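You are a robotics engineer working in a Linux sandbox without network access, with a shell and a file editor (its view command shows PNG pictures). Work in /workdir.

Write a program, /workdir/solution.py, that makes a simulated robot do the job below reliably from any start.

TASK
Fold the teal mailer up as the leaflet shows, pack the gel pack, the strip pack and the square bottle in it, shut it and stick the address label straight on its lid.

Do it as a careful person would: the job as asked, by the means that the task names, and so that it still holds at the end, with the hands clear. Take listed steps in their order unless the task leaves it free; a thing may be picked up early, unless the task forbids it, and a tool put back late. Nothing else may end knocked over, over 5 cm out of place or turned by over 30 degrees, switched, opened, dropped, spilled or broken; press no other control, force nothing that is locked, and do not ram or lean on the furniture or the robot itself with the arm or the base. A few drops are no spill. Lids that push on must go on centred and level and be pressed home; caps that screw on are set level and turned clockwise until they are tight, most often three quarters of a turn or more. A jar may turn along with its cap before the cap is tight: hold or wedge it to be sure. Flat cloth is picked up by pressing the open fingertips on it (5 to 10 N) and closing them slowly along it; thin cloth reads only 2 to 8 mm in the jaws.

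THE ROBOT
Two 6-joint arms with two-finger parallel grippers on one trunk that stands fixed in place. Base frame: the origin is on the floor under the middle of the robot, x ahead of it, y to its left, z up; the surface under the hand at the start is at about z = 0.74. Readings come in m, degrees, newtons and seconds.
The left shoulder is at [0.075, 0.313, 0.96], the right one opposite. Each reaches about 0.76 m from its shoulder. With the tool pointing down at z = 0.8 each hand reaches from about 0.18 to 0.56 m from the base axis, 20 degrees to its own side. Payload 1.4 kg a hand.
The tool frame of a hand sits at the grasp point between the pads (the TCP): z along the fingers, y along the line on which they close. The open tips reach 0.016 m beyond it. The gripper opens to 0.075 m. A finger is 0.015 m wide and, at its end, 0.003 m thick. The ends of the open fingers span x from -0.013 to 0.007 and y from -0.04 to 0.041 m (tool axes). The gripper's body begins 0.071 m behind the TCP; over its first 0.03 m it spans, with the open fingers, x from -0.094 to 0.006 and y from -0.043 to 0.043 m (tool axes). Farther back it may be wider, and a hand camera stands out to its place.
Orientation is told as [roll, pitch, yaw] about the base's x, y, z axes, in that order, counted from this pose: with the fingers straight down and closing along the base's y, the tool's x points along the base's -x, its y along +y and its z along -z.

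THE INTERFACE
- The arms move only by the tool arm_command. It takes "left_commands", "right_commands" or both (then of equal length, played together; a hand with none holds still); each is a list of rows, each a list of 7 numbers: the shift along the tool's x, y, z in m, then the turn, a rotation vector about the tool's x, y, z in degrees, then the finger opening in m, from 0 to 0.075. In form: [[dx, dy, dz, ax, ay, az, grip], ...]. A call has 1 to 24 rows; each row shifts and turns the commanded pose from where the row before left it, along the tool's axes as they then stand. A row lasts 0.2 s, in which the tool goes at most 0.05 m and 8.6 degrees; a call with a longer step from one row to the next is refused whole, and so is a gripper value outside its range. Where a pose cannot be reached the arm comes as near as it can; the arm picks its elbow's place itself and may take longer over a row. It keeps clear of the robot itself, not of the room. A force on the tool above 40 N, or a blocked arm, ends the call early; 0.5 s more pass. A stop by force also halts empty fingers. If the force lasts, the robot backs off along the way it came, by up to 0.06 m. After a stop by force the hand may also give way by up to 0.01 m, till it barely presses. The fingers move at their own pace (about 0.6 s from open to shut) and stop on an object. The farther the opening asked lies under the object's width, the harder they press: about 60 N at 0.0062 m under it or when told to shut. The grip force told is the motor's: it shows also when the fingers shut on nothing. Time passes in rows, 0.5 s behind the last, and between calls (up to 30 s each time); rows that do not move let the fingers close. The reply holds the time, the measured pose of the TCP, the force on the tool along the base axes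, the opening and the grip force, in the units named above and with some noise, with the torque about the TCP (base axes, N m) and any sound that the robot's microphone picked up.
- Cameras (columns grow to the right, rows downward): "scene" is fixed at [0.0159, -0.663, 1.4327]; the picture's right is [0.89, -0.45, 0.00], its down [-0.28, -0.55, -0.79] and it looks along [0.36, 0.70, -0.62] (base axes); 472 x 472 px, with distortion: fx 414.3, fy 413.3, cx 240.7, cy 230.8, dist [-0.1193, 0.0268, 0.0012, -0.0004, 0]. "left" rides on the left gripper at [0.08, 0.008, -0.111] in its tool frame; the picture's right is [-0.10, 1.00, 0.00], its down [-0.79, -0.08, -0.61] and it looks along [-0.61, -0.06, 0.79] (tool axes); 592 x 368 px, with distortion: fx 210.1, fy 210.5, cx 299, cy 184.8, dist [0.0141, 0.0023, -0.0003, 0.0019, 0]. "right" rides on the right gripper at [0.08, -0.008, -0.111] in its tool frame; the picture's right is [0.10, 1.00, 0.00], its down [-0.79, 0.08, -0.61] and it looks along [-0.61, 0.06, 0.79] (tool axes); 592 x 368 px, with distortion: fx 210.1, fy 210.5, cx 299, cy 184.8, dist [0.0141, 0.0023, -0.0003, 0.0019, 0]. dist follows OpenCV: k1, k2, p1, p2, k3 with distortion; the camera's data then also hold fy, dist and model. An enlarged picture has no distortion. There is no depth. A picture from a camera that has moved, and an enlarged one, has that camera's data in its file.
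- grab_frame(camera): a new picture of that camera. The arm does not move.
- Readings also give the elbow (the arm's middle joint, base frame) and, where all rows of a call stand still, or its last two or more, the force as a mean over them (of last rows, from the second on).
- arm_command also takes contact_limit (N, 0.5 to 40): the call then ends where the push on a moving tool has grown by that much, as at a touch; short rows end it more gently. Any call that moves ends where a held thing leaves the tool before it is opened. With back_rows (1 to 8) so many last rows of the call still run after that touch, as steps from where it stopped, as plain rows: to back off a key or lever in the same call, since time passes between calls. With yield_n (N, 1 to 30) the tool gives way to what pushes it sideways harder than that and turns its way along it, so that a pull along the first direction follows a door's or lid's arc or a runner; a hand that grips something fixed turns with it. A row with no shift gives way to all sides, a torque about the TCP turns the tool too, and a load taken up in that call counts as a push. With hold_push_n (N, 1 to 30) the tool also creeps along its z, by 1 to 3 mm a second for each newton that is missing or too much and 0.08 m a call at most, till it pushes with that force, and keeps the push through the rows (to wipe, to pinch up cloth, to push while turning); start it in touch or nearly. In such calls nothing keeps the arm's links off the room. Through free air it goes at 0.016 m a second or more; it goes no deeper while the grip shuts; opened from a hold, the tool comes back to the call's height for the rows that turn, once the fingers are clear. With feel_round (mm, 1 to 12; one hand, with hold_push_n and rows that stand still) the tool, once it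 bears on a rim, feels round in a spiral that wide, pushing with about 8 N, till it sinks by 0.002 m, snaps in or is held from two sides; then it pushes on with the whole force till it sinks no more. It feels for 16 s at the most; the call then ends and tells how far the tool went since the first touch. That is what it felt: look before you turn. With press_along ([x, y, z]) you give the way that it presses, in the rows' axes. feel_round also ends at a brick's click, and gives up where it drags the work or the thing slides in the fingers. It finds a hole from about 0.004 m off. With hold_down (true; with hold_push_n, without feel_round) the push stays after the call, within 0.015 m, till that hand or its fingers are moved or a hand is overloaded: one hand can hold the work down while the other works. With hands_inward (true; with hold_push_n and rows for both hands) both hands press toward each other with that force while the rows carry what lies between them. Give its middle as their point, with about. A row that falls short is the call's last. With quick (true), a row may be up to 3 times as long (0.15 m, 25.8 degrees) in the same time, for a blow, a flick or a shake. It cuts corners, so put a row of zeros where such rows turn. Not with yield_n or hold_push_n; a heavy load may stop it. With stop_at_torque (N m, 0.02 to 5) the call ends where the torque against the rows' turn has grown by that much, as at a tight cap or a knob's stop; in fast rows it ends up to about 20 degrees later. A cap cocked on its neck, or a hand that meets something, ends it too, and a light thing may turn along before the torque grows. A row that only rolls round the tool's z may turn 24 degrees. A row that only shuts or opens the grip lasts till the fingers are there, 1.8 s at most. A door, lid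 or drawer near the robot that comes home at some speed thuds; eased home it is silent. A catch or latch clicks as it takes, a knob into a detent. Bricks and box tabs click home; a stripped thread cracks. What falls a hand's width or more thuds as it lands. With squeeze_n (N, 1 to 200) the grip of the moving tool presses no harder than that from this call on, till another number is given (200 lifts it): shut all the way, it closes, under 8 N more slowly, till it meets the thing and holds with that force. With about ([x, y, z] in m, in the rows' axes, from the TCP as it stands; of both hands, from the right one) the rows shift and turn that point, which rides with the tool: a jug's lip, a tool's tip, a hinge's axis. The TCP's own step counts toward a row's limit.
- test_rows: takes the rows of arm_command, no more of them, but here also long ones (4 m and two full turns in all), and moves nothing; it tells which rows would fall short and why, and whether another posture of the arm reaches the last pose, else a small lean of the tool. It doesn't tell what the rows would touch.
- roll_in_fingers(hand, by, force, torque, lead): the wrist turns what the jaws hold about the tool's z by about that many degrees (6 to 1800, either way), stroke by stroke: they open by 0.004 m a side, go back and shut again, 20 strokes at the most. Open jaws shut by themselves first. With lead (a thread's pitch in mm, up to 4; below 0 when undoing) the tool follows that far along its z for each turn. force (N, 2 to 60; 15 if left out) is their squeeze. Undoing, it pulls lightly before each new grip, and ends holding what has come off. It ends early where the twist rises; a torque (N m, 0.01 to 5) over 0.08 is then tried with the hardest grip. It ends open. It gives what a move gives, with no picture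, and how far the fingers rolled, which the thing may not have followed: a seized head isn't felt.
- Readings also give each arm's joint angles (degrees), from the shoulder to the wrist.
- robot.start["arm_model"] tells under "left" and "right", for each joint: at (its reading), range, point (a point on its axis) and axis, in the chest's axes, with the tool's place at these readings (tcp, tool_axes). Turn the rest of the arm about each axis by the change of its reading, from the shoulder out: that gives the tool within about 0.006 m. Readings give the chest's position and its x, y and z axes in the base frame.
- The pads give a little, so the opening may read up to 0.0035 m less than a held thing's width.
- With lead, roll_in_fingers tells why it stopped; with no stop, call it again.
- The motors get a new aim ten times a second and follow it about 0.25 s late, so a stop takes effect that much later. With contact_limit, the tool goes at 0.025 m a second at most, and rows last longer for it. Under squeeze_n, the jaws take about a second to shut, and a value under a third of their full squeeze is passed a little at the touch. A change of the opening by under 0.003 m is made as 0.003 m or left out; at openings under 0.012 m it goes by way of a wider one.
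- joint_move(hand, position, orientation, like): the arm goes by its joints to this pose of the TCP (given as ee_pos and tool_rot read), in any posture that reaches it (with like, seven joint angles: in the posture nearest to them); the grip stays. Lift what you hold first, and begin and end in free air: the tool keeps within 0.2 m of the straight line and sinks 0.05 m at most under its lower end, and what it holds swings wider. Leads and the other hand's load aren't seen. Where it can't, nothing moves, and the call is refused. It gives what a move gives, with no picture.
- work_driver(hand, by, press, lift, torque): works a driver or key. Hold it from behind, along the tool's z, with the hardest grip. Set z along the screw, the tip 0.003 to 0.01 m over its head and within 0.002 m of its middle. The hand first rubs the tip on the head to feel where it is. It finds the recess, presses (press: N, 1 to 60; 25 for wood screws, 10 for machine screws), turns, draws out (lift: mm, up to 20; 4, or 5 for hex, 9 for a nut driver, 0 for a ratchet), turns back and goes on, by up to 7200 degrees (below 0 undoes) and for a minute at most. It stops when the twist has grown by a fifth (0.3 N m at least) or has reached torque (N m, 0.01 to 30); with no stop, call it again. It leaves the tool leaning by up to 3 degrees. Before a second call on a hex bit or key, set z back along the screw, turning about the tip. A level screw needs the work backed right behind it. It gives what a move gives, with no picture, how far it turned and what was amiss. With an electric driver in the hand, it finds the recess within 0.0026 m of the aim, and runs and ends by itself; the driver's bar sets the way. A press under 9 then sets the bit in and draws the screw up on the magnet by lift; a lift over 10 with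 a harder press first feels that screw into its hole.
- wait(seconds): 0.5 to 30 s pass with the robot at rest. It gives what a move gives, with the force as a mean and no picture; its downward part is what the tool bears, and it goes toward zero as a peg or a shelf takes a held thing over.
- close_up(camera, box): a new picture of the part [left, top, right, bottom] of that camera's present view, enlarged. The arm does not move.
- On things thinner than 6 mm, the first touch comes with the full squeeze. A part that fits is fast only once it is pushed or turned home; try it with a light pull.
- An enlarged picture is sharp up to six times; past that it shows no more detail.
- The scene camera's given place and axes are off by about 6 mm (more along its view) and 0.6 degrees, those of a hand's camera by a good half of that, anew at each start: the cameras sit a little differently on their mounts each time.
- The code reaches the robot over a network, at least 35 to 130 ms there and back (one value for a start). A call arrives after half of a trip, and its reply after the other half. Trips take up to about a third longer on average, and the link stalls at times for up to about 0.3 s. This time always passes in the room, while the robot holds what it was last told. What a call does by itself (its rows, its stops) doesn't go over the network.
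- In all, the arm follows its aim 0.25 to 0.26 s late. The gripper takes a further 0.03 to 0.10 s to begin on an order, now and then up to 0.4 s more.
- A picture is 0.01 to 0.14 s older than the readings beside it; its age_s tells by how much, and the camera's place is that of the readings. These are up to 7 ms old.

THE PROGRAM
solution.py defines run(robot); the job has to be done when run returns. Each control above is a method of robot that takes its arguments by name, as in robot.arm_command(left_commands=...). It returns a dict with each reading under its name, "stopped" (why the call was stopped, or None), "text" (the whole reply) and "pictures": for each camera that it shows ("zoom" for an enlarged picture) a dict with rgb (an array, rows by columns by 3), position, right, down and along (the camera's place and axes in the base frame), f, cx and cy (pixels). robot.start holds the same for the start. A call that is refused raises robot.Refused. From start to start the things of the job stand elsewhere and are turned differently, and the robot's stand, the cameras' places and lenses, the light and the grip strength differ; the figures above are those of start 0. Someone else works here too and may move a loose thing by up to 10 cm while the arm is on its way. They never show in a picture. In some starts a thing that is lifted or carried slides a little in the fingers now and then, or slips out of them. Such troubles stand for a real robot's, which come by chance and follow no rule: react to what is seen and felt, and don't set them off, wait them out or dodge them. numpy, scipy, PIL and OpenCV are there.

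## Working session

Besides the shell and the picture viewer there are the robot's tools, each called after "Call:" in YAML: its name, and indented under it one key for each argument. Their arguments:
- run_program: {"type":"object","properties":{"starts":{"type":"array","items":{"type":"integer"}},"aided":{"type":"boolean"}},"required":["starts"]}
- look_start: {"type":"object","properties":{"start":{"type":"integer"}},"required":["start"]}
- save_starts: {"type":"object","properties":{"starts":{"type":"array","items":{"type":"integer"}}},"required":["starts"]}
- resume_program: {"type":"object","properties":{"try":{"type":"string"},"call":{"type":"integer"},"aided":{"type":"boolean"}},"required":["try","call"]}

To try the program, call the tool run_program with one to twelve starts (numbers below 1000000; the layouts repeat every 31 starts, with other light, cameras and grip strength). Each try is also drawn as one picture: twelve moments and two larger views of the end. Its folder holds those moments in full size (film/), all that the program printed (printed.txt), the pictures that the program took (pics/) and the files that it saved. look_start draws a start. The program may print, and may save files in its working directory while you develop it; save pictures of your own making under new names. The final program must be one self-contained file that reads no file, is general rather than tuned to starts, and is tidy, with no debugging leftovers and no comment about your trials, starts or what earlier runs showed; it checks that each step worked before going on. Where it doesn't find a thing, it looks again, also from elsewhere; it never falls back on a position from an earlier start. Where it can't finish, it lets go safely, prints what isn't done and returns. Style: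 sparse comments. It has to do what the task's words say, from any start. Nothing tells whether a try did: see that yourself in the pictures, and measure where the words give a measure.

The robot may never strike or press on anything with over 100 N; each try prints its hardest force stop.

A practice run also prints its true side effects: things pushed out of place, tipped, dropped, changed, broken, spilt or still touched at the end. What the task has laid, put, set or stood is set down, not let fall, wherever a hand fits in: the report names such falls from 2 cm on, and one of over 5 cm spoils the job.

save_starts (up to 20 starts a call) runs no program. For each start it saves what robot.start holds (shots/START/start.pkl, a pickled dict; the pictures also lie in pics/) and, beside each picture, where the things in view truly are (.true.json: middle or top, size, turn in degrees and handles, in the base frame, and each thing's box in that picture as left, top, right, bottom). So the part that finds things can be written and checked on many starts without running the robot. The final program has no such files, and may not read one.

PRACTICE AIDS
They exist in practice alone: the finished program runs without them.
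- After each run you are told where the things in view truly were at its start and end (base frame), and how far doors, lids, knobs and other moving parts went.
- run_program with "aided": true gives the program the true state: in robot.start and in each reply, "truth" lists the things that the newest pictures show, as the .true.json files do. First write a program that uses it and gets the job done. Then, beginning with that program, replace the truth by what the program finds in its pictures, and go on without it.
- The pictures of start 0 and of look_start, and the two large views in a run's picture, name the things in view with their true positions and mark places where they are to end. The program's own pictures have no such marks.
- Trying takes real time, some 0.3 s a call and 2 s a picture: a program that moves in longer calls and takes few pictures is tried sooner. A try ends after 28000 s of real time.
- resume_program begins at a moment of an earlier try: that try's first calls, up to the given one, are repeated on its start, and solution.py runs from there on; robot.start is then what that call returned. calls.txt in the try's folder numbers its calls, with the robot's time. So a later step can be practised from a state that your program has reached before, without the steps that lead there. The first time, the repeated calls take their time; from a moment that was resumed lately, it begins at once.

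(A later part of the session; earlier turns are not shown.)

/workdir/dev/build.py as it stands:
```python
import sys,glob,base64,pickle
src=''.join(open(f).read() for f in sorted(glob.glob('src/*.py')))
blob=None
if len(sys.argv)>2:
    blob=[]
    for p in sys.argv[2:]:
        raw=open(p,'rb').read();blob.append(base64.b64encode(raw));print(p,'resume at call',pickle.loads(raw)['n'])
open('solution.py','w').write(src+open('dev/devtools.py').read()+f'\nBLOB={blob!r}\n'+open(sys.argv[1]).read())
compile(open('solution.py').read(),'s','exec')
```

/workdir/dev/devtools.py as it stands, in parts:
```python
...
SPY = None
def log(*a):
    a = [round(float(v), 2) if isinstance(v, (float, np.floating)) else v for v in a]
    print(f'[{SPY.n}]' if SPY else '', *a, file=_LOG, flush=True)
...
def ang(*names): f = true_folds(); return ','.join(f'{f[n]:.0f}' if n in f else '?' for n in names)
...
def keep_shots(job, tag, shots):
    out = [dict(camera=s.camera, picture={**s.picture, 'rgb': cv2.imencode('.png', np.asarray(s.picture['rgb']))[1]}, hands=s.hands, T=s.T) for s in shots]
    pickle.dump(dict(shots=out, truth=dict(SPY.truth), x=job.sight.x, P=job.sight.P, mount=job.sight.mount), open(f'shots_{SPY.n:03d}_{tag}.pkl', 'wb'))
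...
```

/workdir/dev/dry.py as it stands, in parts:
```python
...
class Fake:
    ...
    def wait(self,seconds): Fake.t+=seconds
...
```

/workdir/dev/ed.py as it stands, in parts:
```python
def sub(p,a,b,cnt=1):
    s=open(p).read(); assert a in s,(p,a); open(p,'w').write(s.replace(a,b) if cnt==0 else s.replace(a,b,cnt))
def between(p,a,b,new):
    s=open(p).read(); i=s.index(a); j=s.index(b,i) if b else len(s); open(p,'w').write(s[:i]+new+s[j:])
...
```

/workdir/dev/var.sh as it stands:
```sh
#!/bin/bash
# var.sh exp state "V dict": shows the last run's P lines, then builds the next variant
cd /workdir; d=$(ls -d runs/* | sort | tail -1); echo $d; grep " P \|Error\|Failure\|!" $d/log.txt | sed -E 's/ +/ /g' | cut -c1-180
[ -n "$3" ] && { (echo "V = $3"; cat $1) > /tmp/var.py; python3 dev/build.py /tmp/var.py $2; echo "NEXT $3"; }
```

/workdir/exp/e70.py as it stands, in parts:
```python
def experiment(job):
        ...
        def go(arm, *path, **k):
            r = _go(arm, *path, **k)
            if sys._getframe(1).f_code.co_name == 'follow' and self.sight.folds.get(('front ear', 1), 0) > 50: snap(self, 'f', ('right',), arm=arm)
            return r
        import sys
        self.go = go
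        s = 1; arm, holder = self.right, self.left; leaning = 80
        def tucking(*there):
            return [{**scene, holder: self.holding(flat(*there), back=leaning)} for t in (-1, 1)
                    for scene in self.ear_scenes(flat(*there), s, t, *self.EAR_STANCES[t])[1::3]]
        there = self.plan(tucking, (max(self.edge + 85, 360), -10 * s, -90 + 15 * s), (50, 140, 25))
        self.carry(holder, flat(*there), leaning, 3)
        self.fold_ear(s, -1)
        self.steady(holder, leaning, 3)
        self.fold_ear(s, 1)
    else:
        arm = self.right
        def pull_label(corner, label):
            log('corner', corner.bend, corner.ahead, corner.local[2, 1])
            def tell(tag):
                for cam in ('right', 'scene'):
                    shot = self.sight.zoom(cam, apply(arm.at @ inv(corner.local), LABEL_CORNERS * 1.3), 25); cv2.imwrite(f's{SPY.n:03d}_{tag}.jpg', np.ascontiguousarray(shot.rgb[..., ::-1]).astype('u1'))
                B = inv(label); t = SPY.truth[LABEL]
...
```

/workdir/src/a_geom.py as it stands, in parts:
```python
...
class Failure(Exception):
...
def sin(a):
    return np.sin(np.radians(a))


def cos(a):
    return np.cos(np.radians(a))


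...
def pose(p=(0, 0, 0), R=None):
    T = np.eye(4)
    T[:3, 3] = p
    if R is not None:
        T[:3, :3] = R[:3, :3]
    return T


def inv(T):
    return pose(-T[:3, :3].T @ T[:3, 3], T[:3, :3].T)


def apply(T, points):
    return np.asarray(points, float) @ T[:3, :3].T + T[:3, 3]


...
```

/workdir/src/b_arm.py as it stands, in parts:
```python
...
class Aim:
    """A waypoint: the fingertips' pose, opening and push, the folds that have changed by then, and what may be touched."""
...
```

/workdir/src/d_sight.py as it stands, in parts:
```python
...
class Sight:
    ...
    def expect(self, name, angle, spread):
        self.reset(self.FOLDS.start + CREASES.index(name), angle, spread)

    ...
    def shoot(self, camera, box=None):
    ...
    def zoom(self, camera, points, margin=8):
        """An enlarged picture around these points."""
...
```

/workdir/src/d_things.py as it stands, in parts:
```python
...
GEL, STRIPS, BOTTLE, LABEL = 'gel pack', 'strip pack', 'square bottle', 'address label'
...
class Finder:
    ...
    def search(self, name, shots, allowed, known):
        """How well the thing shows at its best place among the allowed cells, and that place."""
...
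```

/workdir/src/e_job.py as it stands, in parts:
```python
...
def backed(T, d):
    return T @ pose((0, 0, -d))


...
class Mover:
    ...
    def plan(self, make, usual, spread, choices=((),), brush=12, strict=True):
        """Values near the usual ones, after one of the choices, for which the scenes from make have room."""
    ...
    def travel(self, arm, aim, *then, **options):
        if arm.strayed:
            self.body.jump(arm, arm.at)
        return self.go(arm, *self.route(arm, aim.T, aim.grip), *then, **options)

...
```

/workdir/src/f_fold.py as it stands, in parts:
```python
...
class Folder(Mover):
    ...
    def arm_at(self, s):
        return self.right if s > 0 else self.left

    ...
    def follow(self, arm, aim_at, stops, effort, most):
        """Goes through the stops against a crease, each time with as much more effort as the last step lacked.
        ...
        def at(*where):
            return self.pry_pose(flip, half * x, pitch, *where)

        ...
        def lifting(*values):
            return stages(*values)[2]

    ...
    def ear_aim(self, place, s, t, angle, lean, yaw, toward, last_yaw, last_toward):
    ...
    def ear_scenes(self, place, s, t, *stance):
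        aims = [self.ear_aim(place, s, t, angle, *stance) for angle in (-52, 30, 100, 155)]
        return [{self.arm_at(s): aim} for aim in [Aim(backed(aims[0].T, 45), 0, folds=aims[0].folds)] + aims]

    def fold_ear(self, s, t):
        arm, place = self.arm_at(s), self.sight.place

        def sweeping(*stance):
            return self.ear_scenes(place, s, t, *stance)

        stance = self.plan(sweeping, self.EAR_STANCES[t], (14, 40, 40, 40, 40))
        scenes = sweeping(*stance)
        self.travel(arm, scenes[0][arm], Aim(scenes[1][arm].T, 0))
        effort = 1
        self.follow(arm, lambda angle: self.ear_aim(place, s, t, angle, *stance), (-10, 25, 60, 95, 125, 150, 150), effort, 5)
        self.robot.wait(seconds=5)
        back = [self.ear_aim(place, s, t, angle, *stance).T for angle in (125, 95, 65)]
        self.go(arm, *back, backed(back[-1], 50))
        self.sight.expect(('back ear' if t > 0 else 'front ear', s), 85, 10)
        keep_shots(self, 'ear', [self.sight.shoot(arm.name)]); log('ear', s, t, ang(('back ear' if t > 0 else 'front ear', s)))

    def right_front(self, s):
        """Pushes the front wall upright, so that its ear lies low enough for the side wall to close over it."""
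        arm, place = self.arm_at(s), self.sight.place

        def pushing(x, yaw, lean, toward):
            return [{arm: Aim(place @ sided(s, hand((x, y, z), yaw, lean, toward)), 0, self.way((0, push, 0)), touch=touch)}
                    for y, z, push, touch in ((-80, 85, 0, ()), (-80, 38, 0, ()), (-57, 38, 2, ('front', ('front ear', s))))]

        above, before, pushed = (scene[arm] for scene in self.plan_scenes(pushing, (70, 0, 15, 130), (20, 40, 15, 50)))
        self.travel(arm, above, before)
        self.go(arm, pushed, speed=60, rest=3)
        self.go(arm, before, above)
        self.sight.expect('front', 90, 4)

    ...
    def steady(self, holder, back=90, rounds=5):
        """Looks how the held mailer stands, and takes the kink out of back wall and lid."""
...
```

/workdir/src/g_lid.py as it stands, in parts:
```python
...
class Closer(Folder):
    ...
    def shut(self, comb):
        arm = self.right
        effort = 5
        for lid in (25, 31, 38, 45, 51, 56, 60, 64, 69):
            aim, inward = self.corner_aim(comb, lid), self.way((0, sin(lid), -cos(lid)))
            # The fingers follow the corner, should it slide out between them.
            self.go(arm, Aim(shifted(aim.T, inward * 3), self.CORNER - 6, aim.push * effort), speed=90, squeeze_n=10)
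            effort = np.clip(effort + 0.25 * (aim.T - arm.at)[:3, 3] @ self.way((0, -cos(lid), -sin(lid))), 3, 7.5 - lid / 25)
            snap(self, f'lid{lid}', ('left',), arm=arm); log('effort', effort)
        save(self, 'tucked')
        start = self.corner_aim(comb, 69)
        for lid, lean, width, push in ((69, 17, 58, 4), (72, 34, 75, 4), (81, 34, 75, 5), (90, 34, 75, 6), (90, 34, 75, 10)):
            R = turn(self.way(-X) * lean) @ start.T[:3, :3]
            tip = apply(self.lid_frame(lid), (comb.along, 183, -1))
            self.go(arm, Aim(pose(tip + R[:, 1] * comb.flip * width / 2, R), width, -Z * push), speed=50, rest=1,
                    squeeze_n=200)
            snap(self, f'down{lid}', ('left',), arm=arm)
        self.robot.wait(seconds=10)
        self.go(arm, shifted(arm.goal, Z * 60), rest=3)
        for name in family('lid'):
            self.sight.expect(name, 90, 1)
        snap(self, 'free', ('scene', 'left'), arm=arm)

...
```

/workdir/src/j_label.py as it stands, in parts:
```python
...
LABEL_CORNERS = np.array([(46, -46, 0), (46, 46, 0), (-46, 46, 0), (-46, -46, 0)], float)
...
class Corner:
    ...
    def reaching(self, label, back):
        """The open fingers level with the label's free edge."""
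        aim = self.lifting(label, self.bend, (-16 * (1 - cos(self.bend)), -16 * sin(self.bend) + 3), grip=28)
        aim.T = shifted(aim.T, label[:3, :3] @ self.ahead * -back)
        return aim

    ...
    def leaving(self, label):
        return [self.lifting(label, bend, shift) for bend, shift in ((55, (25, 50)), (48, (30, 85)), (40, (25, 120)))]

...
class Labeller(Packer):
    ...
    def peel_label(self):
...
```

```bash
cd /workdir && for r in 125_start50 126_start53; do echo $r; grep -E "lid[0-9]|down[0-9]|effort|corner|\] lid" runs/$r/log.txt | sed -E 's/ +/ /g' | cut -c1-260; done
```

```text
125_start50
[28] corner [0.393, -0.004, 0.741] -90.0 t0 wL=172 flap=109 lid=21 tL=92 wR=103 beL=90 iL=88 oL=90 feL=90 back=91 | r at [ 20.5 19.2 132.1] goal [ 20. 11.4 130.3] F [-0.9 -1.7 -8.7] w 38.0
[33] lid25 [0.393, -0.004, 0.741] -90.0 t0 flap=109 lid=37 wR=103 wL=103 tR=92 tL=92 front=90 back=91 iR=88 oR=90 | r at [ 22.4 5. 120.5] goal [ 20. 5.5 122.7] F [-0.3 -0.1 -3.8] w 34.8
[33] effort 4.66
[35] lid31 [0.393, -0.004, 0.741] -90.0 t0 flap=113 lid=42 wR=103 tR=92 wL=103 front=90 tL=92 iR=88 back=91 feR=90 | r at [ 21.6 -0.2 114.7] goal [ 20. -0.9 117.3] F [-0. -0.2 -3.2] w 33.1
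[35] effort 4.47
[37] lid38 [0.393, -0.004, 0.741] -90.0 t0 flap=113 lid=49 wR=103 tR=92 front=90 wL=103 iR=88 feR=90 tL=92 oR=90 | r at [ 22. -5.9 107.3] goal [ 20. -7.5 110.2] F [-0.3 0.2 -3. ] w 32.9
[37] effort 4.33
[39] lid45 [0.393, -0.004, 0.741] -90.0 t0 flap=113 lid=56 wR=103 front=90 tR=92 iR=88 feR=90 oR=90 wL=103 back=91 | r at [ 22.4 -11. 98.7] goal [ 20. -13.2 102.3] F [ 0.2 -0. -1.3] w 32.9
[39] effort 4.07
[41] lid51 [0.393, -0.004, 0.741] -90.0 t0 flap=112 lid=61 wR=103 front=90 tR=92 feR=90 iR=88 oR=90 back=91 wL=103 | r at [ 22.8 -14.9 92.9] goal [ 20. -17.3 95.1] F [ 0.1 -0.1 -1. ] w 32.6
[41] effort 4.03
[43] lid56 [0.393, -0.004, 0.741] -90.0 t0 flap=111 lid=66 front=90 wR=103 tR=92 feR=90 iR=88 oR=90 back=91 wL=103 | r at [ 22.8 -18.1 85.9] goal [ 20. -20.1 88.7] F [ 0.2 -0.6 -0.9] w 32.8
[43] effort 3.74
[45] lid60 [0.393, -0.004, 0.741] -90.0 t0 flap=110 lid=70 front=90 wR=103 tR=92 feR=90 iR=88 oR=90 back=91 wL=103 | r at [ 23.4 -19.4 80.7] goal [ 20. -22. 83.5] F [ 0.2 -1.1 -0.1] w 32.8
[45] effort 3.47
[47] lid64 [0.393, -0.004, 0.741] -90.0 t0 flap=109 lid=73 front=90 wR=103 tR=92 feR=90 iR=88 oR=90 back=91 beR=90 | r at [ 22.9 -22. 75.9] goal [ 20. -23.5 78.1] F [ 0.4 -1.2 0.2] w 32.8
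[47] effort 3.14
[50] lid69 [0.398, -0.004, 0.742] -90.0 t0 flap=98 lid=78 front=88 wR=103 tR=92 feR=90 iR=88 oR=90 back=90 tL=92 | r at [ 21.5 -23.7 71.4] goal [ 20. -24.8 71.3] F [-0.6 0.8 -4.4] w 32.2
[50] effort 3.27
[52] down69 [0.365, -0.008, 0.741] -102.0 t0 lid=77 flap=98 wR=103 front=88 tR=92 feR=90 iR=88 oR=90 beR=90 back=90 | r at [ 28.5 -46.1 69.2] goal [ 20. -39.1 78.8] F [-0.2 -0.3 -2.6] w 58.1
[54] down72 [0.361, -0.008, 0.741] -104.0 t0 lid=77 flap=99 wR=103 front=88 tR=92 feR=90 iR=88 oR=90 beR=90 back=90 | r at [ 28.2 -55.4 73.8] goal [ 20. -50.3 83.8] F [-0. -0.4 -0.2] w 75.0
[56] down81 [0.361, -0.008, 0.741] -104.0 t0 lid=83 flap=95 front=89 wR=103 tR=92 feR=90 iR=88 oR=90 beR=90 back=90 | r at [ 26.3 -58.4 67.8] goal [ 20. -53.2 73.1] F [-0.8 -0. -4.9] w 75.0
[58] down90 [0.361, -0.008, 0.741] -104.0 t0 lid=92 flap=88 front=89 wR=103 tR=92 feR=90 iR=88 oR=90 beR=90 back=91 | r at [ 26.1 -59.7 59.9] goal [ 20. -54.5 62. ] F [-1.3 0.2 -8.5] w 74.9
[60] down90 [0.361, -0.008, 0.741] -104.0 t0 lid=92 flap=88 front=89 wR=103 tR=92 feR=90 iR=88 oR=90 beR=90 back=91 | r at [ 26.6 -59.5 59.4] goal [ 20. -54.5 62. ] F [ -1. 0. -10.6] w 74.9
[72] lid 94 92
126_start53
[30] corner [0.385, -0.012, 0.741] -90.0 t0 wL=172 flap=116 lid=21 tL=90 wR=103 beL=90 iL=89 oL=90 feL=90 tR=83 | r at [ 20.9 19.1 130.9] goal [ 21.3 11.1 130.1] F [-0.4 -1.5 -6.6] w 37.4
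[35] lid25 [0.385, -0.012, 0.741] -90.0 t0 flap=116 lid=32 wR=103 wL=106 tR=83 tL=90 back=91 front=90 iR=96 oR=90 | r at [ 21.9 7.4 122.7] goal [ 21.3 5.5 122.7] F [-0.1 -0.2 -4.7] w 35.0
[35] effort 5.44
[37] lid31 [0.385, -0.012, 0.741] -90.0 t0 flap=116 lid=39 wR=103 tR=83 wL=106 front=90 tL=90 iR=96 back=91 oR=90 | r at [ 21.8 0.7 116.5] goal [ 21.3 -0.9 117.3] F [-0.1 -0.2 -4.6] w 35.0
[37] effort 5.67
[39] lid38 [0.385, -0.012, 0.741] -90.0 t0 flap=116 lid=45 wR=103 tR=83 front=90 wL=106 iR=96 tL=90 feR=90 back=91 | r at [ 22.5 -5.5 108.7] goal [ 21.3 -7.5 110.2] F [-0.1 0.1 -4.1] w 35.0
[39] effort 5.82
[41] lid45 [0.385, -0.012, 0.741] -90.0 t0 flap=116 lid=52 wR=103 tR=83 front=90 iR=96 wL=106 feR=90 oR=90 tL=90 | r at [ 22.9 -10.4 100.1] goal [ 21.3 -13.2 102.3] F [-0.1 0.5 -3.6] w 35.0
[41] effort 5.7
[43] lid51 [0.385, -0.012, 0.741] -90.0 t0 flap=116 lid=59 wR=103 front=90 tR=83 iR=96 feR=90 oR=90 back=91 wL=106 | r at [ 23.4 -13.7 92.6] goal [ 21.3 -17.3 95.1] F [ 0.1 0.2 -2.4] w 34.8
[43] effort 5.46
[45] lid56 [0.385, -0.012, 0.741] -90.0 t0 flap=116 lid=64 wR=103 front=90 tR=83 feR=90 iR=96 oR=90 back=91 tL=90 | r at [ 23.2 -16.7 85.7] goal [ 21.3 -20.1 88.7] F [ 0.3 -0.5 -1.3] w 34.8
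[45] effort 5.26
[47] lid60 [0.385, -0.012, 0.741] -90.0 t0 flap=116 lid=68 front=90 wR=103 tR=83 feR=90 iR=96 oR=90 back=91 tL=90 | r at [ 23.5 -18.5 80.3] goal [ 21.3 -22. 83.5] F [ 0.4 -1.3 -0.6] w 34.8
[47] effort 5.01
[49] lid64 [0.385, -0.012, 0.741] -90.0 t0 flap=116 lid=71 front=90 wR=103 tR=83 feR=90 iR=96 oR=90 back=91 beR=90 | r at [ 22.7 -20.5 76.2] goal [ 21.3 -23.5 78.1] F [ 0.3 -0.9 -0.9] w 34.5
[49] effort 4.89
[51] lid69 [0.385, -0.012, 0.741] -90.0 t0 flap=116 lid=74 front=90 wR=103 tR=83 feR=90 iR=96 oR=90 back=91 beR=90 | r at [ 22.8 -22.2 71.2] goal [ 21.3 -24.8 71.3] F [ 0.5 -0.9 -0.9] w 33.4
[51] effort 4.74
[53] down69 [0.376, -0.014, 0.741] -94.0 t0 flap=102 lid=70 front=88 wR=103 tR=83 feR=90 iR=96 oR=90 back=91 beR=90 | r at [ 24.4 -37.6 74.5] goal [ 21.3 -39.1 78.8] F [-0. -1.5 -3. ] w 58.3
[55] down72 [0.375, -0.014, 0.741] -94.0 t0 flap=102 lid=71 front=89 wR=103 tR=83 feR=90 iR=96 oR=90 tL=90 back=91 | r at [ 24. -44.8 80.3] goal [ 21.3 -50.3 83.8] F [-0.4 -1.6 -2.4] w 75.0
[57] down81 [0.375, -0.014, 0.741] -94.0 t0 flap=96 lid=83 front=89 wR=103 tR=83 feR=90 iR=96 oR=90 back=91 beR=90 | r at [ 22.7 -48.9 68.2] goal [ 21.3 -53.2 73.1] F [-0.5 -1.3 -4.6] w 75.0
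[59] down90 [0.375, -0.014, 0.741] -94.0 t0 front=89 flap=88 lid=91 wR=103 feR=90 tR=83 iR=96 oR=90 back=91 beR=90 | r at [ 22.8 -49.6 59.1] goal [ 21.3 -54.5 62. ] F [-0.8 -1.1 -6.7] w 75.0
[61] down90 [0.375, -0.014, 0.741] -94.0 t0 front=89 flap=88 lid=91 wR=103 feR=90 tR=83 iR=96 oR=90 back=91 beR=90 | r at [ 23.6 -50.2 58.6] goal [ 21.3 -54.5 62. ] F [-0. -1.9 -6.4] w 75.0
[73] lid 96 91
```

```bash
cd /workdir && for r in runs/120_start*; do echo -n "$r: "; grep -E "\] (corner|lid25|lid45|lid60|lid64|lid69|down69|down72) \[" $r/log.txt | python3 -c "
import sys,re
for l in sys.stdin:
    t=l.split()[1]; g=lambda k:(re.search(r' '+k+r'=(-?\d+)',l) or [0,'?'])[1]
    print(t,g('lid'),g('flap'),end=' | ')
print()"; done
```

```text
runs/120_start48: corner 20 116 | lid25 29 115 | lid45 50 115 | lid60 64 114 | lid64 68 113 | lid69 71 109 | down69 65 103 | down72 69 103 | 
runs/120_start50: corner 21 113 | lid25 36 107 | lid45 53 98 | lid60 68 90 | lid64 71 88 | lid69 76 84 | down69 73 64 | down72 74 64 | 
runs/120_start52: 
runs/120_start53: corner 22 110 | lid25 32 106 | lid45 53 105 | lid60 60 100 | lid64 60 102 | lid69 60 102 | down69 72 62 | down72 73 62 | 
runs/120_start55: corner 20 115 | lid25 30 113 | lid45 50 112 | lid60 65 112 | lid64 68 112 | lid69 72 109 | down69 66 103 | down72 69 102 | 
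runs/120_start57: corner 21 116 | lid25 27 116 | lid45 47 116 | lid60 63 116 | lid64 67 115 | lid69 71 112 | down69 66 103 | down72 68 103 | 
runs/120_start59: corner 21 116 | lid25 30 116 | lid45 52 115 | lid60 66 113 | lid64 69 112 | lid69 73 109 | down69 67 103 | down72 70 102 | 
runs/120_start61: corner 22 116 | lid25 27 116 | lid45 47 116 | lid60 61 115 | lid64 64 115 | lid69 70 114 | down69 67 103 | down72 66 104 | 
runs/120_start64: corner 22 116 | lid25 28 116 | lid45 49 116 | lid60 63 116 | lid64 67 116 | lid69 71 116 | down69 66 103 | down72 65 103 | 
runs/120_start65: corner 20 112 | lid25 30 112 | lid45 50 112 | lid60 64 109 | lid64 68 108 | lid69 71 103 | down69 70 102 | down72 72 102 | 
runs/120_start66: corner 20 116 | lid25 29 115 | lid45 50 114 | lid60 68 109 | lid64 71 109 | lid69 73 105 | down69 67 102 | down72 68 102 | 
runs/120_start69: corner 20 116 | lid25 33 114 | lid45 51 111 | lid60 66 106 | lid64 69 104 | lid69 73 102 | down69 68 103 | down72 70 102 | 
```

```bash
cd /workdir && python3 - <<'E'
import glob,re,numpy as np
for r in sorted(glob.glob('runs/1[0-2]*_start*')):
    try: L=open(r+'/log.txt').read().split('\n')
    except: continue
    out=[];last=None
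    for l in L:
        if '] follow 150' in l:
            m=re.search(r'follow 150 (\S+) (\S+) . at \[(.*?)\] goal \[(.*?)\]',l)
            a,g=(np.array(m[k].split(),float) for k in (3,4)); last=(np.linalg.norm(a-g),float(m[2]))
        m=re.search(r'\] ear (\S+) (\S+) (\S+)',l)
        if m and last: out.append(f'{m[1]},{m[2]}: lag {last[0]:.0f} e{last[1]:.1f} ->{m[3]}')
    if len(out)>=2: print(r[5:],' | '.join(out))
E
sed -n 1,40p src/c_model.py; cat dev/devtools.py
```

```text
105_start63 -1,-1: lag 5 e1.4 ->77 | -1,1: lag 0 e1.3 ->89
120_start48 1,-1: lag 3 e0.7 ->81 | 1,1: lag 2 e0.5 ->88 | -1,-1: lag 1 e1.5 ->91 | -1,1: lag 1 e1.4 ->86
120_start50 1,-1: lag 3 e0.8 ->82 | 1,1: lag 1 e1.0 ->87 | -1,-1: lag 4 e1.4 ->79 | -1,1: lag 1 e1.4 ->87
120_start52 1,-1: lag 4 e0.5 ->77 | 1,1: lag 38 e5.0 ->42
120_start53 1,-1: lag 2 e0.6 ->81 | 1,1: lag 1 e0.8 ->86 | -1,-1: lag 2 e1.7 ->91 | -1,1: lag 2 e0.9 ->87
120_start55 1,-1: lag 2 e0.7 ->81 | 1,1: lag 2 e0.5 ->89 | -1,-1: lag 6 e2.2 ->86 | -1,1: lag 1 e1.1 ->88
120_start57 1,-1: lag 4 e1.0 ->84 | 1,1: lag 2 e1.4 ->86 | -1,-1: lag 3 e2.6 ->96 | -1,1: lag 3 e1.1 ->85
120_start59 1,-1: lag 3 e0.6 ->84 | 1,1: lag 2 e1.1 ->86 | -1,-1: lag 6 e2.0 ->82 | -1,1: lag 1 e1.3 ->86
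120_start61 1,-1: lag 4 e0.9 ->82 | 1,1: lag 1 e0.9 ->85 | -1,-1: lag 6 e2.2 ->84 | -1,1: lag 3 e1.2 ->85
120_start64 1,-1: lag 4 e1.0 ->81 | 1,1: lag 2 e1.4 ->88 | -1,-1: lag 2 e1.8 ->92 | -1,1: lag 1 e1.5 ->86
120_start65 1,-1: lag 4 e1.1 ->81 | 1,1: lag 2 e1.2 ->84 | -1,-1: lag 4 e2.1 ->89 | -1,1: lag 1 e1.1 ->87
120_start66 1,-1: lag 3 e0.9 ->82 | 1,1: lag 1 e0.9 ->87 | -1,-1: lag 1 e1.7 ->95 | -1,1: lag 2 e1.3 ->85
120_start69 1,-1: lag 1 e0.7 ->82 | 1,1: lag 4 e0.8 ->85 | -1,-1: lag 2 e1.4 ->89 | -1,1: lag 2 e1.6 ->87
123_start52 1,-1: lag 4 e0.5 ->77 | 1,1: lag 36 e5.0 ->40
# ---------------------------------------------------------------- the mailer
# Its frame: origin under the middle of the floor, x to the right, y toward the lid.

HALF = 1.5


def mirrored(half):
    return half + [(-x, y) for x, y in half[::-1]]


def die_cut():
    """name -> (parent, point on the crease, outward direction, outline) in the flat blank."""
    ear = [(95, 56.8), (139.5, 56.8), (143.3, 61), (143.3, 93), (119, 107.3), (95, 109)]
    wing = [(87, 114.3), (92, 114.7), (100, 117.3), (110, 124.5), (120, 135), (128.5, 146.5), (135, 157),
            (135, 191.7), (87, 208.8)]
    flap = [(81.8, 216), (81.8, 246), (80, 254.5), (75.4, 260.7), (69.2, 265), (61, 267)]
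    panels = {'floor': (None, (0, 0), (0, 0), mirrored([(98.3, -54), (98.3, 54)])),
              'front': ('floor', (0, -54), (0, -1), mirrored([(95, -111.3), (95, -54)])),
              'back': ('floor', (0, 54), (0, 1), mirrored([(95, 54), (95, 112)])),
              'lid': ('back', (0, 112), (0, 1), mirrored([(87, 112), (87, 216)])),
              'flap': ('lid', (0, 216), (0, 1), mirrored(flap))}
    for s in (1, -1):
        parts = {'front ear': ('front', 95, [(x, -y) for x, y in ear[::-1]]),
                 'back ear': ('back', 95, ear),
                 'wing': ('lid', 87, wing),
                 'outer': ('floor', 98.3, [(98.3, -55), (156.3, -55), (156.3, 55), (98.3, 55)]),
                 'top': (('outer', s), 156.3, [(156.3, -51), (163, -50.7), (163, 50.7), (156.3, 51)]),
                 'inner': (('top', s), 163, [(163, -50.7), (218.1, -48.4), (218.1, 48.4), (163, 50.7)])}
        for name, (parent, at, outline) in parts.items():
            panels[name, s] = parent, (s * at, 0), (s, 0), [(s * x, y) for x, y in outline[::s]]
    return {name: (parent, vec(*at, HALF), vec(*out, 0), np.array([(*p, HALF) for p in outline]))
            for name, (parent, at, out, outline) in panels.items()}


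PANELS = die_cut()
NAMES = list(PANELS)
CREASES = NAMES[1:]


def frames(angles):
import pickle, time, traceback
np.set_printoptions(precision=1, suppress=True, linewidth=200)
_LOG = open('log.txt', 'w')
class Spy:
    def __init__(self, robot):
        self.r = robot; self.start = robot.start; self.Refused = robot.Refused; self.n = 0; self.base = 0; self.truth = {}; self.last = robot.start
        self.take(robot.start)
    def take(self, r):
        self.fresh = {t['name']: t for t in r.get('truth', [])}
        self.truth.update(self.fresh)
    def __getattr__(self, name):
        def call(**k):
            self.n += 1
            r = getattr(self.r, name)(**k)
            self.take(r)
            if 'clock' in r: self.last = r
            odd = [l for l in r['text'].split('\n') if not l.startswith(('left_', 'right_', 'chest', 'clock', 'right joints', 'left joints')) and 'times; it has' not in l and 'stops so far' not in l and l.strip()]
            if (odd or r['stopped']) and name not in ('grab_frame',): log('   !', name, (r['stopped'] or '')[:70], [o[:150] for o in odd if not o.startswith('stopped')])
            return r
        return call
SPY = None
def log(*a):
    a = [round(float(v), 2) if isinstance(v, (float, np.floating)) else v for v in a]
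    print(f'[{SPY.n}]' if SPY else '', *a, file=_LOG, flush=True)
SHORT = {'teal mailer ' + k: v for k, v in {'front wall': 'front', 'back wall': 'back', 'lid': 'lid', 'tuck flap': 'flap'}.items()}
for _s, _n in ((1, 'right'), (-1, 'left')):
    for _k, _v in {'front ear': 'front ear', 'back ear': 'back ear', 'lid wing': 'wing', 'outer wall': 'outer', 'wall top': 'top', 'inner wall': 'inner'}.items():
        SHORT[f'teal mailer {_n} {_k}'] = (_v, _s)
def nm(n): return n if isinstance(n, str) else {'front ear': 'fe', 'back ear': 'be', 'wing': 'w', 'outer': 'o', 'top': 't', 'inner': 'i'}[n[0]] + 'LR'[n[1] > 0]
def true_folds(fresh=True): return {SHORT[k]: t['now'] for k, t in (SPY.fresh if fresh else SPY.truth).items() if k in SHORT}
def truth_line():
    m = SPY.truth.get('teal mailer')
    if not m: return ''
    return f"{m['centre']} {m['yaw']} t{m['tilt']} " + ' '.join(f'{nm(k)}={v:.0f}' for k, v in true_folds().items() if abs(v) > .5)
def state(job, arm):
    B = inv(job.sight.place)
    return f"{arm.name[0]} at {apply(B, arm.at[:3, 3])} goal {apply(B, arm.goal[:3, 3])} F {B[:3, :3] @ arm.force} w {arm.width:.1f}"
def snap(job, tag, cams=('scene',), focus=None, arm=None):
    got = {}
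    for cam in cams:
        if cam == 'scene':
            c, r = focus or ((0, 40, 40), 170)
            shot = job.sight.zoom('scene', apply(job.sight.place, vec(*c) + r * np.vstack([np.eye(3), -np.eye(3)]) * (1, 1, .6)), 0)
        else: shot = job.sight.shoot(cam)
        got.update(SPY.fresh)
        im = np.ascontiguousarray(shot.rgb[..., ::-1]).astype('u1')
        if cam != 'scene': im = np.ascontiguousarray(im[::-1, ::-1])
        cv2.imwrite(f's{SPY.n:03d}_{tag}.jpg', im)
    SPY.fresh = got
    log(tag, truth_line(), '|', state(job, arm) if arm else '')
def save(job, tag):
    d = {k: v for k, v in vars(job).items() if k not in ('robot', 'body', 'left', 'right', 'sight', 'cards', 'finder')}
    d = {k: ('Pinch', v.name, v.flip, v.along, v.radius, v.slant) if isinstance(v, Pinch) else v for k, v in d.items()}
    pickle.dump(dict(n=SPY.n + SPY.base, job=d, finder=(job.finder.free, job.finder.tints), left=vars(job.left), right=vars(job.right), x=job.sight.x, P=job.sight.P, mount=job.sight.mount,
                     pictures={c: {**p, 'rgb': np.asarray(p['rgb']).shape} for c, p in SPY.start['pictures'].items()}), open(f'state_{tag}.pkl', 'wb'))
    log('SAVED', tag)
def restore(blob):
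    import base64
    r = SPY.wait(seconds=0.5)
    d = min((pickle.loads(base64.b64decode(b)) for b in blob), key=lambda d: sum(np.linalg.norm(Arm(n, r).read[:3, 3] - d[n]['read'][:3, 3]) for n in SIDE))
    SPY.base = d['n']
    SPY.start = {**r, 'pictures': {c: {**p, 'rgb': np.zeros(p['rgb'], 'u1')} for c, p in d['pictures'].items()}}
    job = Job(SPY)
    vars(job).update({k: Pinch(*v[1:]) if isinstance(v, tuple) and v[:1] == ('Pinch',) else v for k, v in d['job'].items()}); vars(job.left).update(d['left']); vars(job.right).update(d['right'])
    job.finder.free, job.finder.tints = d.get('finder', (True, {}))
    job.sight.mount = d['mount']; job.sight.keep(d['x'], d['P']); job.body.note(r)
    return job
def run(robot):
    global SPY
    SPY = Spy(robot); t0 = time.time()
    try:
        experiment(restore(BLOB) if BLOB else Job(SPY))
    except Exception:
        log(traceback.format_exc()); print('EXC')
    log('real', time.time() - t0, 'cpu', time.process_time())
import os
START = int(os.getcwd().split('start')[-1]) if 'start' in os.getcwd() else 0
def ang(*names): f = true_folds(); return ','.join(f'{f[n]:.0f}' if n in f else '?' for n in names)
def tf(name): return true_folds(False).get(name, 0)
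def sync(job, place=True, cam='scene'):
    """take the folds (and the place if it has moved) from the truth"""
    for k, v in true_folds(False).items(): job.sight.expect(k, v, 3)
    m = SPY.truth['teal mailer']; T = flat(m['centre'][0] * 1000, m['centre'][1] * 1000, m['yaw'])
    d = inv(job.sight.place) @ T
    if np.linalg.norm(d[:2, 3]) > 4 or abs(bearing(d[:, 0])) > 1.6: job.sight.expect_place(T, 3); log('moved', d[:2, 3], bearing(d[:, 0]))
def wrench(job, arm):
    q = inverse(arm.side, arm.read)[0]; given = inverse(arm.side, arm.sent)[0] - q
    tau = (given - FRICTION * arm.slack) * STIFFNESS
    W = np.array([rotvec(forward(arm.side, q + d) @ inv(forward(arm.side, q))) for d in np.eye(6) / 100]) * 100
    s = np.linalg.lstsq(np.c_[levers(arm.side, q), W * 100] / (STIFFNESS * FRICTION)[:, None], tau / (STIFFNESS * FRICTION), rcond=0.02)[0]
    B = job.sight.place[:3, :3].T
    return f"F{B @ s[:3]} M{(B @ s[3:] * 10).round()}cNm ft{(B @ SPY.last[arm.name + '_ft_torque'] * 100).round()} dR{B @ rotvec(arm.goal @ inv(arm.at))} dp{B @ (arm.goal - arm.at)[:3, 3]} w{arm.width:.1f}"
def look(job, cam, spread=6):
    S = job.sight; shot = S.shoot(cam); old = S.place
    for k, v in true_folds(False).items(): S.expect(k, v, 2)
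    S.expect_place(S.place, spread); r = S.fit([shot], (14, 10, 6, 4, 3)); d = inv(old) @ S.place
    log('look', cam, r, d[:3, 3], bearing(d[:, 0]))
def true_things(job, edge):
    job.edge = edge
    for n, size in (('gel pack', (90, 48, 17)), ('strip pack', (85, 36, 17)), ('square bottle', (85, 30, 30))):
        t = SPY.truth.get(n)
        if t: job.things[n] = solid(pose(np.array(t['centre']) * 1000, turn(Z * t['yaw'])), size)
    t = SPY.truth['address label']; T = pose(np.array(t['centre']) * 1000, turn(Z * t['yaw']))
    job.things['feeder'] = solid(T @ pose((0, 25, -37)), (120, 143, 75), 15)
def err(job):
    if 'teal mailer' not in SPY.truth: return ''
    m = SPY.truth['teal mailer']; d = inv(flat(m['centre'][0] * 1000, m['centre'][1] * 1000, m['yaw'])) @ job.sight.place
    f = job.sight.folds
    return f"err {d[:3, 3]} {bearing(d[:, 0]):.1f} " + ' '.join(f'{nm(k)}={v:.0f}({f[k] - v:+.0f})' for k, v in true_folds(False).items() if abs(v) > 3 or abs(f[k] - v) > 3)
def why(job, scenes):
    out = []; R = job.room(scenes); k = 0
    for i, scene in enumerate(scenes):
        parts = job.obstacles({k: v for aim in scene.values() for k, v in aim.folds.items()})
        for arm, aim in scene.items():
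            for c in np.nonzero(R[k] < job.ROOM * 0.6)[0]:
                what = ['reach', 'table', 'trunk', 'casing', 'finger', 'arms'][c]
                me = Posture(arm.side, aim.T, aim.grip)
                if c == 3: what += ':' + min((g, nm(n) if n in PANELS else str(n), w) for n, p in parts.items() for g, w in ((hand_gaps(aim.T, aim.grip, p)[0], ''), (me.link_gap(p), '*')))[1]
                if c == 4: what += ':' + min((hand_gaps(aim.T, aim.grip, p)[1], nm(n) if n in PANELS else str(n)) for n, p in parts.items() if n not in aim.touch)[1]
                if c == 0: what += str(inverse(arm.side, aim.T)[0].round())
                out.append(f'{i}{arm.name[0]}.{what}={R[k, c]:.0f}')
            k += 1
    return ' '.join(out[:8])
def off(name, place):
    t = SPY.truth.get(name)
    if place is None or not t: return ''
    return f"at {place[:3, 3] - Z * TABLE} off {place[:2, 3] - np.array(t['centre'][:2]) * 1000} {wrap(bearing(place[:, 0]) - t['yaw'], 360 if name == LABEL else 180):.1f}"
def keep_shots(job, tag, shots):
    out = [dict(camera=s.camera, picture={**s.picture, 'rgb': cv2.imencode('.png', np.asarray(s.picture['rgb']))[1]}, hands=s.hands, T=s.T) for s in shots]
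    pickle.dump(dict(shots=out, truth=dict(SPY.truth), x=job.sight.x, P=job.sight.P, mount=job.sight.mount), open(f'shots_{SPY.n:03d}_{tag}.pkl', 'wb'))
def label_truth(job):
    t, m = SPY.fresh.get('address label'), SPY.truth.get('teal mailer lid')
    if not t: return 'no label'
    b = SPY.truth['teal mailer']
    return f"TRUE label {t['centre']} {t['yaw']} t{t['tilt']} {t['foot_top_z']} lid {m['centre']} {m.get('yaw')} {m['now']} box {b['centre']} {b['yaw']}"
def tab(job, arm, s, tag):
    job.sight.shoot(arm.name); f = true_folds(False); o, t, i = (f.get((n, s), 0) for n in ('outer', 'top', 'inner'))
    B = inv(job.sight.place); T = sided(s, B @ arm.at)
    log('tab', tag, f'o{o:.1f} t{t:.1f} i{i:.1f} x{98.3 + 58 * cos(o) + 6.7 * cos(o + t) + 57 * cos(o + t + i):.2f}', 'at', T[:3, 3], f'roll {np.degrees(np.arcsin(T[0, 2])):.1f}', 'F', B[:3, :3] @ arm.force * (s, 1, 1), f'w{arm.width:.1f}', 'tilt', SPY.truth['teal mailer']['tilt'], job.body.clicks)
def in_box():
    m = SPY.truth['teal mailer']; B = inv(flat(m['centre'][0] * 1000, m['centre'][1] * 1000, m['yaw']))
    return ' '.join(f"{n[:3]}{apply(B, np.array(t['centre']) * 1000).round()}{wrap(t['yaw'] - m['yaw'], 90):.0f}" for n, t in SPY.fresh.items() if n in SLOTS)
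#END
```

```bash
cd /workdir && cat dev/ed.py && python3 - <<'E'
exec(open('dev/ed.py').read())
sub(G, "for lid in (25, 31, 38, 45, 51, 56, 60, 64, 69):", "for lid in (25, 31, 38, 45, 51, 56, 61, 65):")
between(F, "    def fold_ear(self, s, t):", "    def right_front(self, s):", '''    def fold_ear(self, s, t, leaning):
        """Sweeps an ear inward with the shut fingers; they jam if the mailer gives way, and then begin again."""
        arm, name = self.arm_at(s), ('back ear' if t > 0 else 'front ear', s)

        def sweeping(*stance):
            return self.ear_scenes(self.sight.place, s, t, *stance)

        def aim_at(angle):
            return self.ear_aim(self.sight.place, s, t, angle, *stance)

        for _ in range(4):
            stance = self.plan(sweeping, self.EAR_STANCES[t], (14, 40, 40, 40, 40))
            above, behind = (scene[arm] for scene in sweeping(*stance)[:2])
            self.travel(arm, above, Aim(behind.T, 0))
            self.follow(arm, aim_at, (-10, 25, 60, 95, 125, 150, 150), 1, 5)
            jammed = arm.lag > 14
            self.robot.wait(seconds=5)
            back = [aim_at(angle).T for angle in (125, 95, 65, 30)[:3 + jammed]]
            self.go(arm, *back, backed(back[-1], 50))
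            self.sight.expect(name, *(50, 20) if jammed else (85, 10))
            keep_shots(self, 'ear', [self.sight.shoot(arm.name)]); log('ear', s, t, ang(name))
            if not jammed:
                return
            self.steady(self.arm_at(-s), leaning, 3)
        raise Failure('an ear does not fold in')

''')
sub(F, "self.fold_ear(s, -1)", "self.fold_ear(s, -1, leaning)")
sub(F, "self.fold_ear(s, 1)", "self.fold_ear(s, 1, leaning)")
E
grep -n "def right_front" -B3 src/f_fold.py | head; sed -i 's/self.fold_ear(s, -1)/self.fold_ear(s, -1, leaning)/; s/self.fold_ear(s, 1)/self.fold_ear(s, 1, leaning)/' exp/e70.py
cat > exp/e71.py <<'E'
def experiment(job):
    self = job
    arm = self.right
    def pull_label(corner, label):
        label = label @ pose(Y * -V.get('shallow', 0) * cos(corner.bend) + Z * V.get('shallow', 0) * sin(corner.bend))
        def tell(tag):
            shot = self.sight.zoom('scene', apply(arm.at @ inv(corner.local), LABEL_CORNERS * 1.0), 15); cv2.imwrite(f's{SPY.n:03d}_{tag}.jpg', np.ascontiguousarray(shot.rgb[..., ::-1]).astype('u1'))
            B = inv(label); t = SPY.truth[LABEL]
            log('P', tag, apply(B, arm.at[:3, 3]), 'F', B[:3, :3] @ arm.force, t['centre'], t['tilt'], t['foot_top_z'])
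        self.travel(arm, corner.reaching(label, 45), rest=2)
        self.go(arm, corner.reaching(label, 0), speed=60, rest=2); tell('reached')
        self.go(arm, corner.lifting(label, corner.bend, (0, -3)), speed=40, rest=3); tell('shut')
        b, tw, pull = V.get('bend', 55), V.get('twist', 15), 4
        path = [corner.lifting(label, b, shift, tw * turned, pull * pulled) for shift, turned, pulled in (
            ((0, 0), 0.4, 0.75), ((2, 4), 1, 1), ((6, 14), 1, 0.5), ((10, 25), 0.7, 0), ((18, 38), 0.3, 0))]
        for k, aim in enumerate(path + corner.leaving(label)):
            self.go(arm, aim, speed=25, spin=20)
            if k in (0, 1, 4, 7): tell(f'p{k}')
        raise Failure('end')
    self.pull_label = pull_label
    self.peel_label()
E
python3 dev/build.py exp/e70.py runs/120_start52/state_fold_back.pkl
```

```text
def sub(p,a,b,cnt=1):
    s=open(p).read(); assert a in s,(p,a); open(p,'w').write(s.replace(a,b) if cnt==0 else s.replace(a,b,cnt))
def between(p,a,b,new):
    s=open(p).read(); i=s.index(a); j=s.index(b,i) if b else len(s); open(p,'w').write(s[:i]+new+s[j:])
A,B,M,R,D,E,F=('/workdir/src/'+n+'.py' for n in 'a_geom b_arm c_model c_room d_sight e_job f_fold'.split())
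G='/workdir/src/g_lid.py'
423-            self.steady(self.arm_at(-s), leaning, 3)
424-        raise Failure('an ear does not fold in')
425-
426:    def right_front(self, s):
runs/120_start52/state_fold_back.pkl resume at call 162
```

Call:
resume_program:
  try: "120_start52"
  call: 162
  aided: true

```text
start 52: the program ran to its end; ended at 406 s after 71 calls; force stops 0; side effects: wj mailer lid is still touched; wj mailer left dust is still touched; picture: runs/127_start52/film.png
truly, at the start (base frame, m): teal mailer middle [0.379, 0.04, 0.741], turned -90.0 degrees; gel pack middle [0.576, 0.207, 0.748], turned 174.0 degrees; teal mailer inside top [0.383, 0.04, 0.743], turned -90.0 degrees; strip pack middle [0.293, 0.217, 0.75], turned -175.0 degrees; square bottle middle [0.369, 0.342, 0.755], turned -138.0 degrees; address label middle [0.517, -0.312, 0.815], turned -79.0 degrees; teal mailer right front ear middle [0.298, -0.079, 0.741], turned to -0.0 degrees (shut 90.0, open 0.0); teal mailer right outer wall middle [0.379, -0.087, 0.741], turned to -0.0 degrees (shut 90.0, open 0.0); teal mailer right wall top middle [0.38, -0.12, 0.741], turned to 0.0 degrees (shut 90.0, open 0.0); teal mailer right inner wall middle [0.38, -0.152, 0.741], turned to 0.0 degrees (shut 90.0, open 0.0); teal mailer left wall top middle [0.379, 0.2, 0.741], turned to 0.0 degrees (shut 90.0, open 0.0); teal mailer left inner wall middle [0.379, 0.232, 0.741], turned to 0.0 degrees (shut 90.0, open 0.0); teal mailer left front ear middle [0.297, 0.159, 0.741], turned to -0.0 degrees (shut 90.0, open 0.0); teal mailer left outer wall middle [0.379, 0.168, 0.741], turned to -0.0 degrees (shut 90.0, open 0.0); teal mailer front wall middle [0.296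, 0.04, 0.741], turned to 0.0 degrees (shut 90.0, open 0.0); teal mailer right back ear middle [0.461, -0.078, 0.741], turned to 0.0 degrees (shut 90.0, open 0.0)
truly, at the end (base frame, m): teal mailer middle [0.33, 0.018, 0.742], turned -73.0 degrees; gel pack middle [0.486, 0.391, 0.748], turned -179.0 degrees; teal mailer inside top [0.334, 0.019, 0.743], turned -73.0 degrees; strip pack middle [0.314, 0.507, 0.748], turned -178.0 degrees; square bottle middle [0.443, 0.514, 0.755], turned -150.0 degrees; address label middle [0.517, -0.312, 0.815], turned -79.0 degrees; teal mailer left lid wing middle [0.367, 0.142, 0.851], turned to 3.3 degrees (shut 90.0, open 0.0); teal mailer right back ear middle [0.393, -0.064, 0.773], turned to 86.1 degrees (shut 90.0, open 0.0); teal mailer left back ear middle [0.352, 0.148, 0.769], turned to -0.7 degrees (shut 90.0, open 0.0); teal mailer right lid wing middle [0.432, -0.065, 0.851], turned to -0.4 degrees (shut 90.0, open 0.0); teal mailer right wall top middle [0.377, -0.135, 0.742], turned to 0.0 degrees (shut 90.0, open 0.0); teal mailer right outer wall middle [0.367, -0.104, 0.742], turned to -0.0 degrees (shut 90.0, open 0.0); teal mailer right front ear middle [0.329, -0.088, 0.769], turned to 76.9 degrees (shut 90.0, open 0.0); teal mailer right inner wall middle [0.386, -0.166, 0.742], turned to 0.0 degrees (shut 90.0, open 0.0); teal mailer lid middle [0.4, 0.039, 0.85], turned to 2.3 degrees (shut 90.0, open 0.0); teal mailer back wall middle [0.387, 0.035, 0.77], turned to 79.0 degrees (shut 90.0, open 0.0)
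truly, parts that move: teal mailer right front ear turns from 90 (shut) to 0 (open) degrees: -0 at the start, -24.2 to 134.2 on the way, 76.9 at the end; teal mailer right outer wall turns from 90 (shut) to 0 (open) degrees: -0 at the start, -0.1 to 0.6 on the way, -0 at the end; teal mailer right wall top turns from 90 (shut) to 0 (open) degrees: 0 at the start, 0 to 0 on the way, 0 at the end; teal mailer right inner wall turns from 90 (shut) to 0 (open) degrees: 0 at the start, 0 to 0 on the way, 0 at the end; teal mailer left wall top turns from 90 (shut) to 0 (open) degrees: 0 at the start, 0 to 0 on the way, 0 at the end; teal mailer left inner wall turns from 90 (shut) to 0 (open) degrees: 0 at the start, 0 to 0 on the way, -0 at the end; teal mailer left front ear turns from 90 (shut) to 0 (open) degrees: -0 at the start, -22.4 to -0 on the way, -22.4 at the end; teal mailer left outer wall turns from 90 (shut) to 0 (open) degrees: -0 at the start, -0 to 0.9 on the way, 0.9 at the end
```

```bash
cd /workdir; d=$(ls -d runs/* | sort | tail -1); sed -E 's/ +/ /g' $d/log.txt | cut -c1-200 | tail -22; dev/var.sh exp/e71.py runs/120_start55/state_make_sure_shut.pkl "dict(shallow=4)" | tail -2
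```

```text
[39] follow 150 3.49 5.0 r at [96.5 56. 19.1] goal [67.3 34.4 22. ] F [-8. 2.1 0.1] w 0.0
[41] f [0.332, 0.018, 0.742] -73.0 t0 wL=3 beR=76 beL=-1 feR=77 lid=3 back=78 | r at [96.2 56.1 19.1] goal [67.3 34.4 22. ] F [-7.6 0.4 1.9] w 0.0
[41] follow 150 3.23 5.0 r at [96.2 56.1 19.1] goal [67.3 34.4 22. ] F [-7.6 0.4 1.9] w 0.0
[44] ear 1 1 43
[47] look 0.6 [0. 0.] err [11.8 5.4 0. ] -1.6 wL=4(-4) lid=4(+1) back=76(-0) feL=-22(-9) front=90(-5) feR=77(+8) beR=43(+8)
[47] kink 3.13 3.34 76
[50] look 0.6 [0. 0.] err [11.2 5.3 0. ] -1.0 wL=4(-4) lid=4(+1) back=76(-1) feL=-22(-9) front=90(-5) feR=77(+8) beR=43(+9)
[50] kink 2.76 3.16 76
[53] look 0.6 [0. 0.] err [12. 4.7 0. ] -1.5 wL=4(-4) back=79(-0) feL=-22(-9) front=90(-5) feR=77(+8) beR=43(+9)
[53] kink -0.15 0.35 79
[53] plan sweeping [ 31. -13. 176. -6. 137.] [ 8. 26. 143. 12. 5. 50.] 0.0 
[56] f [0.33, 0.018, 0.742] -73.0 t0 wL=4 beR=43 beL=-1 lid=2 feR=77 back=79 | r at [130. 62.6 17.2] goal [131.7 71. 22. ] F [1.2 0.1 1.4] w 0.0
[58] f [0.33, 0.018, 0.742] -73.0 t0 wL=4 beR=43 beL=-1 feR=77 lid=2 back=79 | r at [129.6 43.2 18.5] goal [130.6 49. 22. ] F [ 0.8 -0.2 1.1] w 0.0
[60] f [0.33, 0.018, 0.742] -73.0 t0 wL=4 beR=58 feR=77 beL=-1 lid=2 back=79 | r at [118.2 29.4 20.3] goal [119.1 30.5 22. ] F [-0.5 -0.2 -0.6] w 0.0
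[62] f [0.33, 0.018, 0.742] -73.0 t0 wL=4 beR=90 feR=77 beL=-1 lid=2 back=79 | r at [100.1 22.4 19.8] goal [98.8 21.8 22. ] F [-1.3 0.8 -0.5] w 0.0
[64] f [0.33, 0.018, 0.742] -73.0 t0 wL=4 beR=121 feR=77 beL=-1 back=79 lid=2 | r at [80.8 23.2 18.7] goal [80.1 24.7 22. ] F [-1.5 1.4 -1.1] w 0.0
[66] f [0.33, 0.018, 0.742] -73.0 t0 wL=3 beR=149 feR=77 beL=-1 back=79 lid=2 front=89 | r at [66.5 34.4 20.3] goal [67.3 34. 22. ] F [-0.1 0.7 0.2] w 0.0
[66] follow 150 -0.86 0.97 r at [66.5 34.4 20.3] goal [67.3 34. 22. ] F [-0.1 0.7 0.2] w 0.0
[68] f [0.33, 0.018, 0.742] -73.0 t0 wL=3 beR=147 feR=77 beL=-1 back=79 lid=2 front=89 | r at [67.3 32.9 20. ] goal [67.3 34. 22. ] F [-0. 0.5 -0. ] w 0.0
[68] follow 150 0.79 1.1 r at [67.3 32.9 20. ] goal [67.3 34. 22. ] F [-0. 0.5 -0. ] w 0.0
[71] ear 1 1 86
[71] real 201.82 cpu 5.36
runs/120_start55/state_make_sure_shut.pkl resume at call 543
NEXT dict(shallow=4)
```

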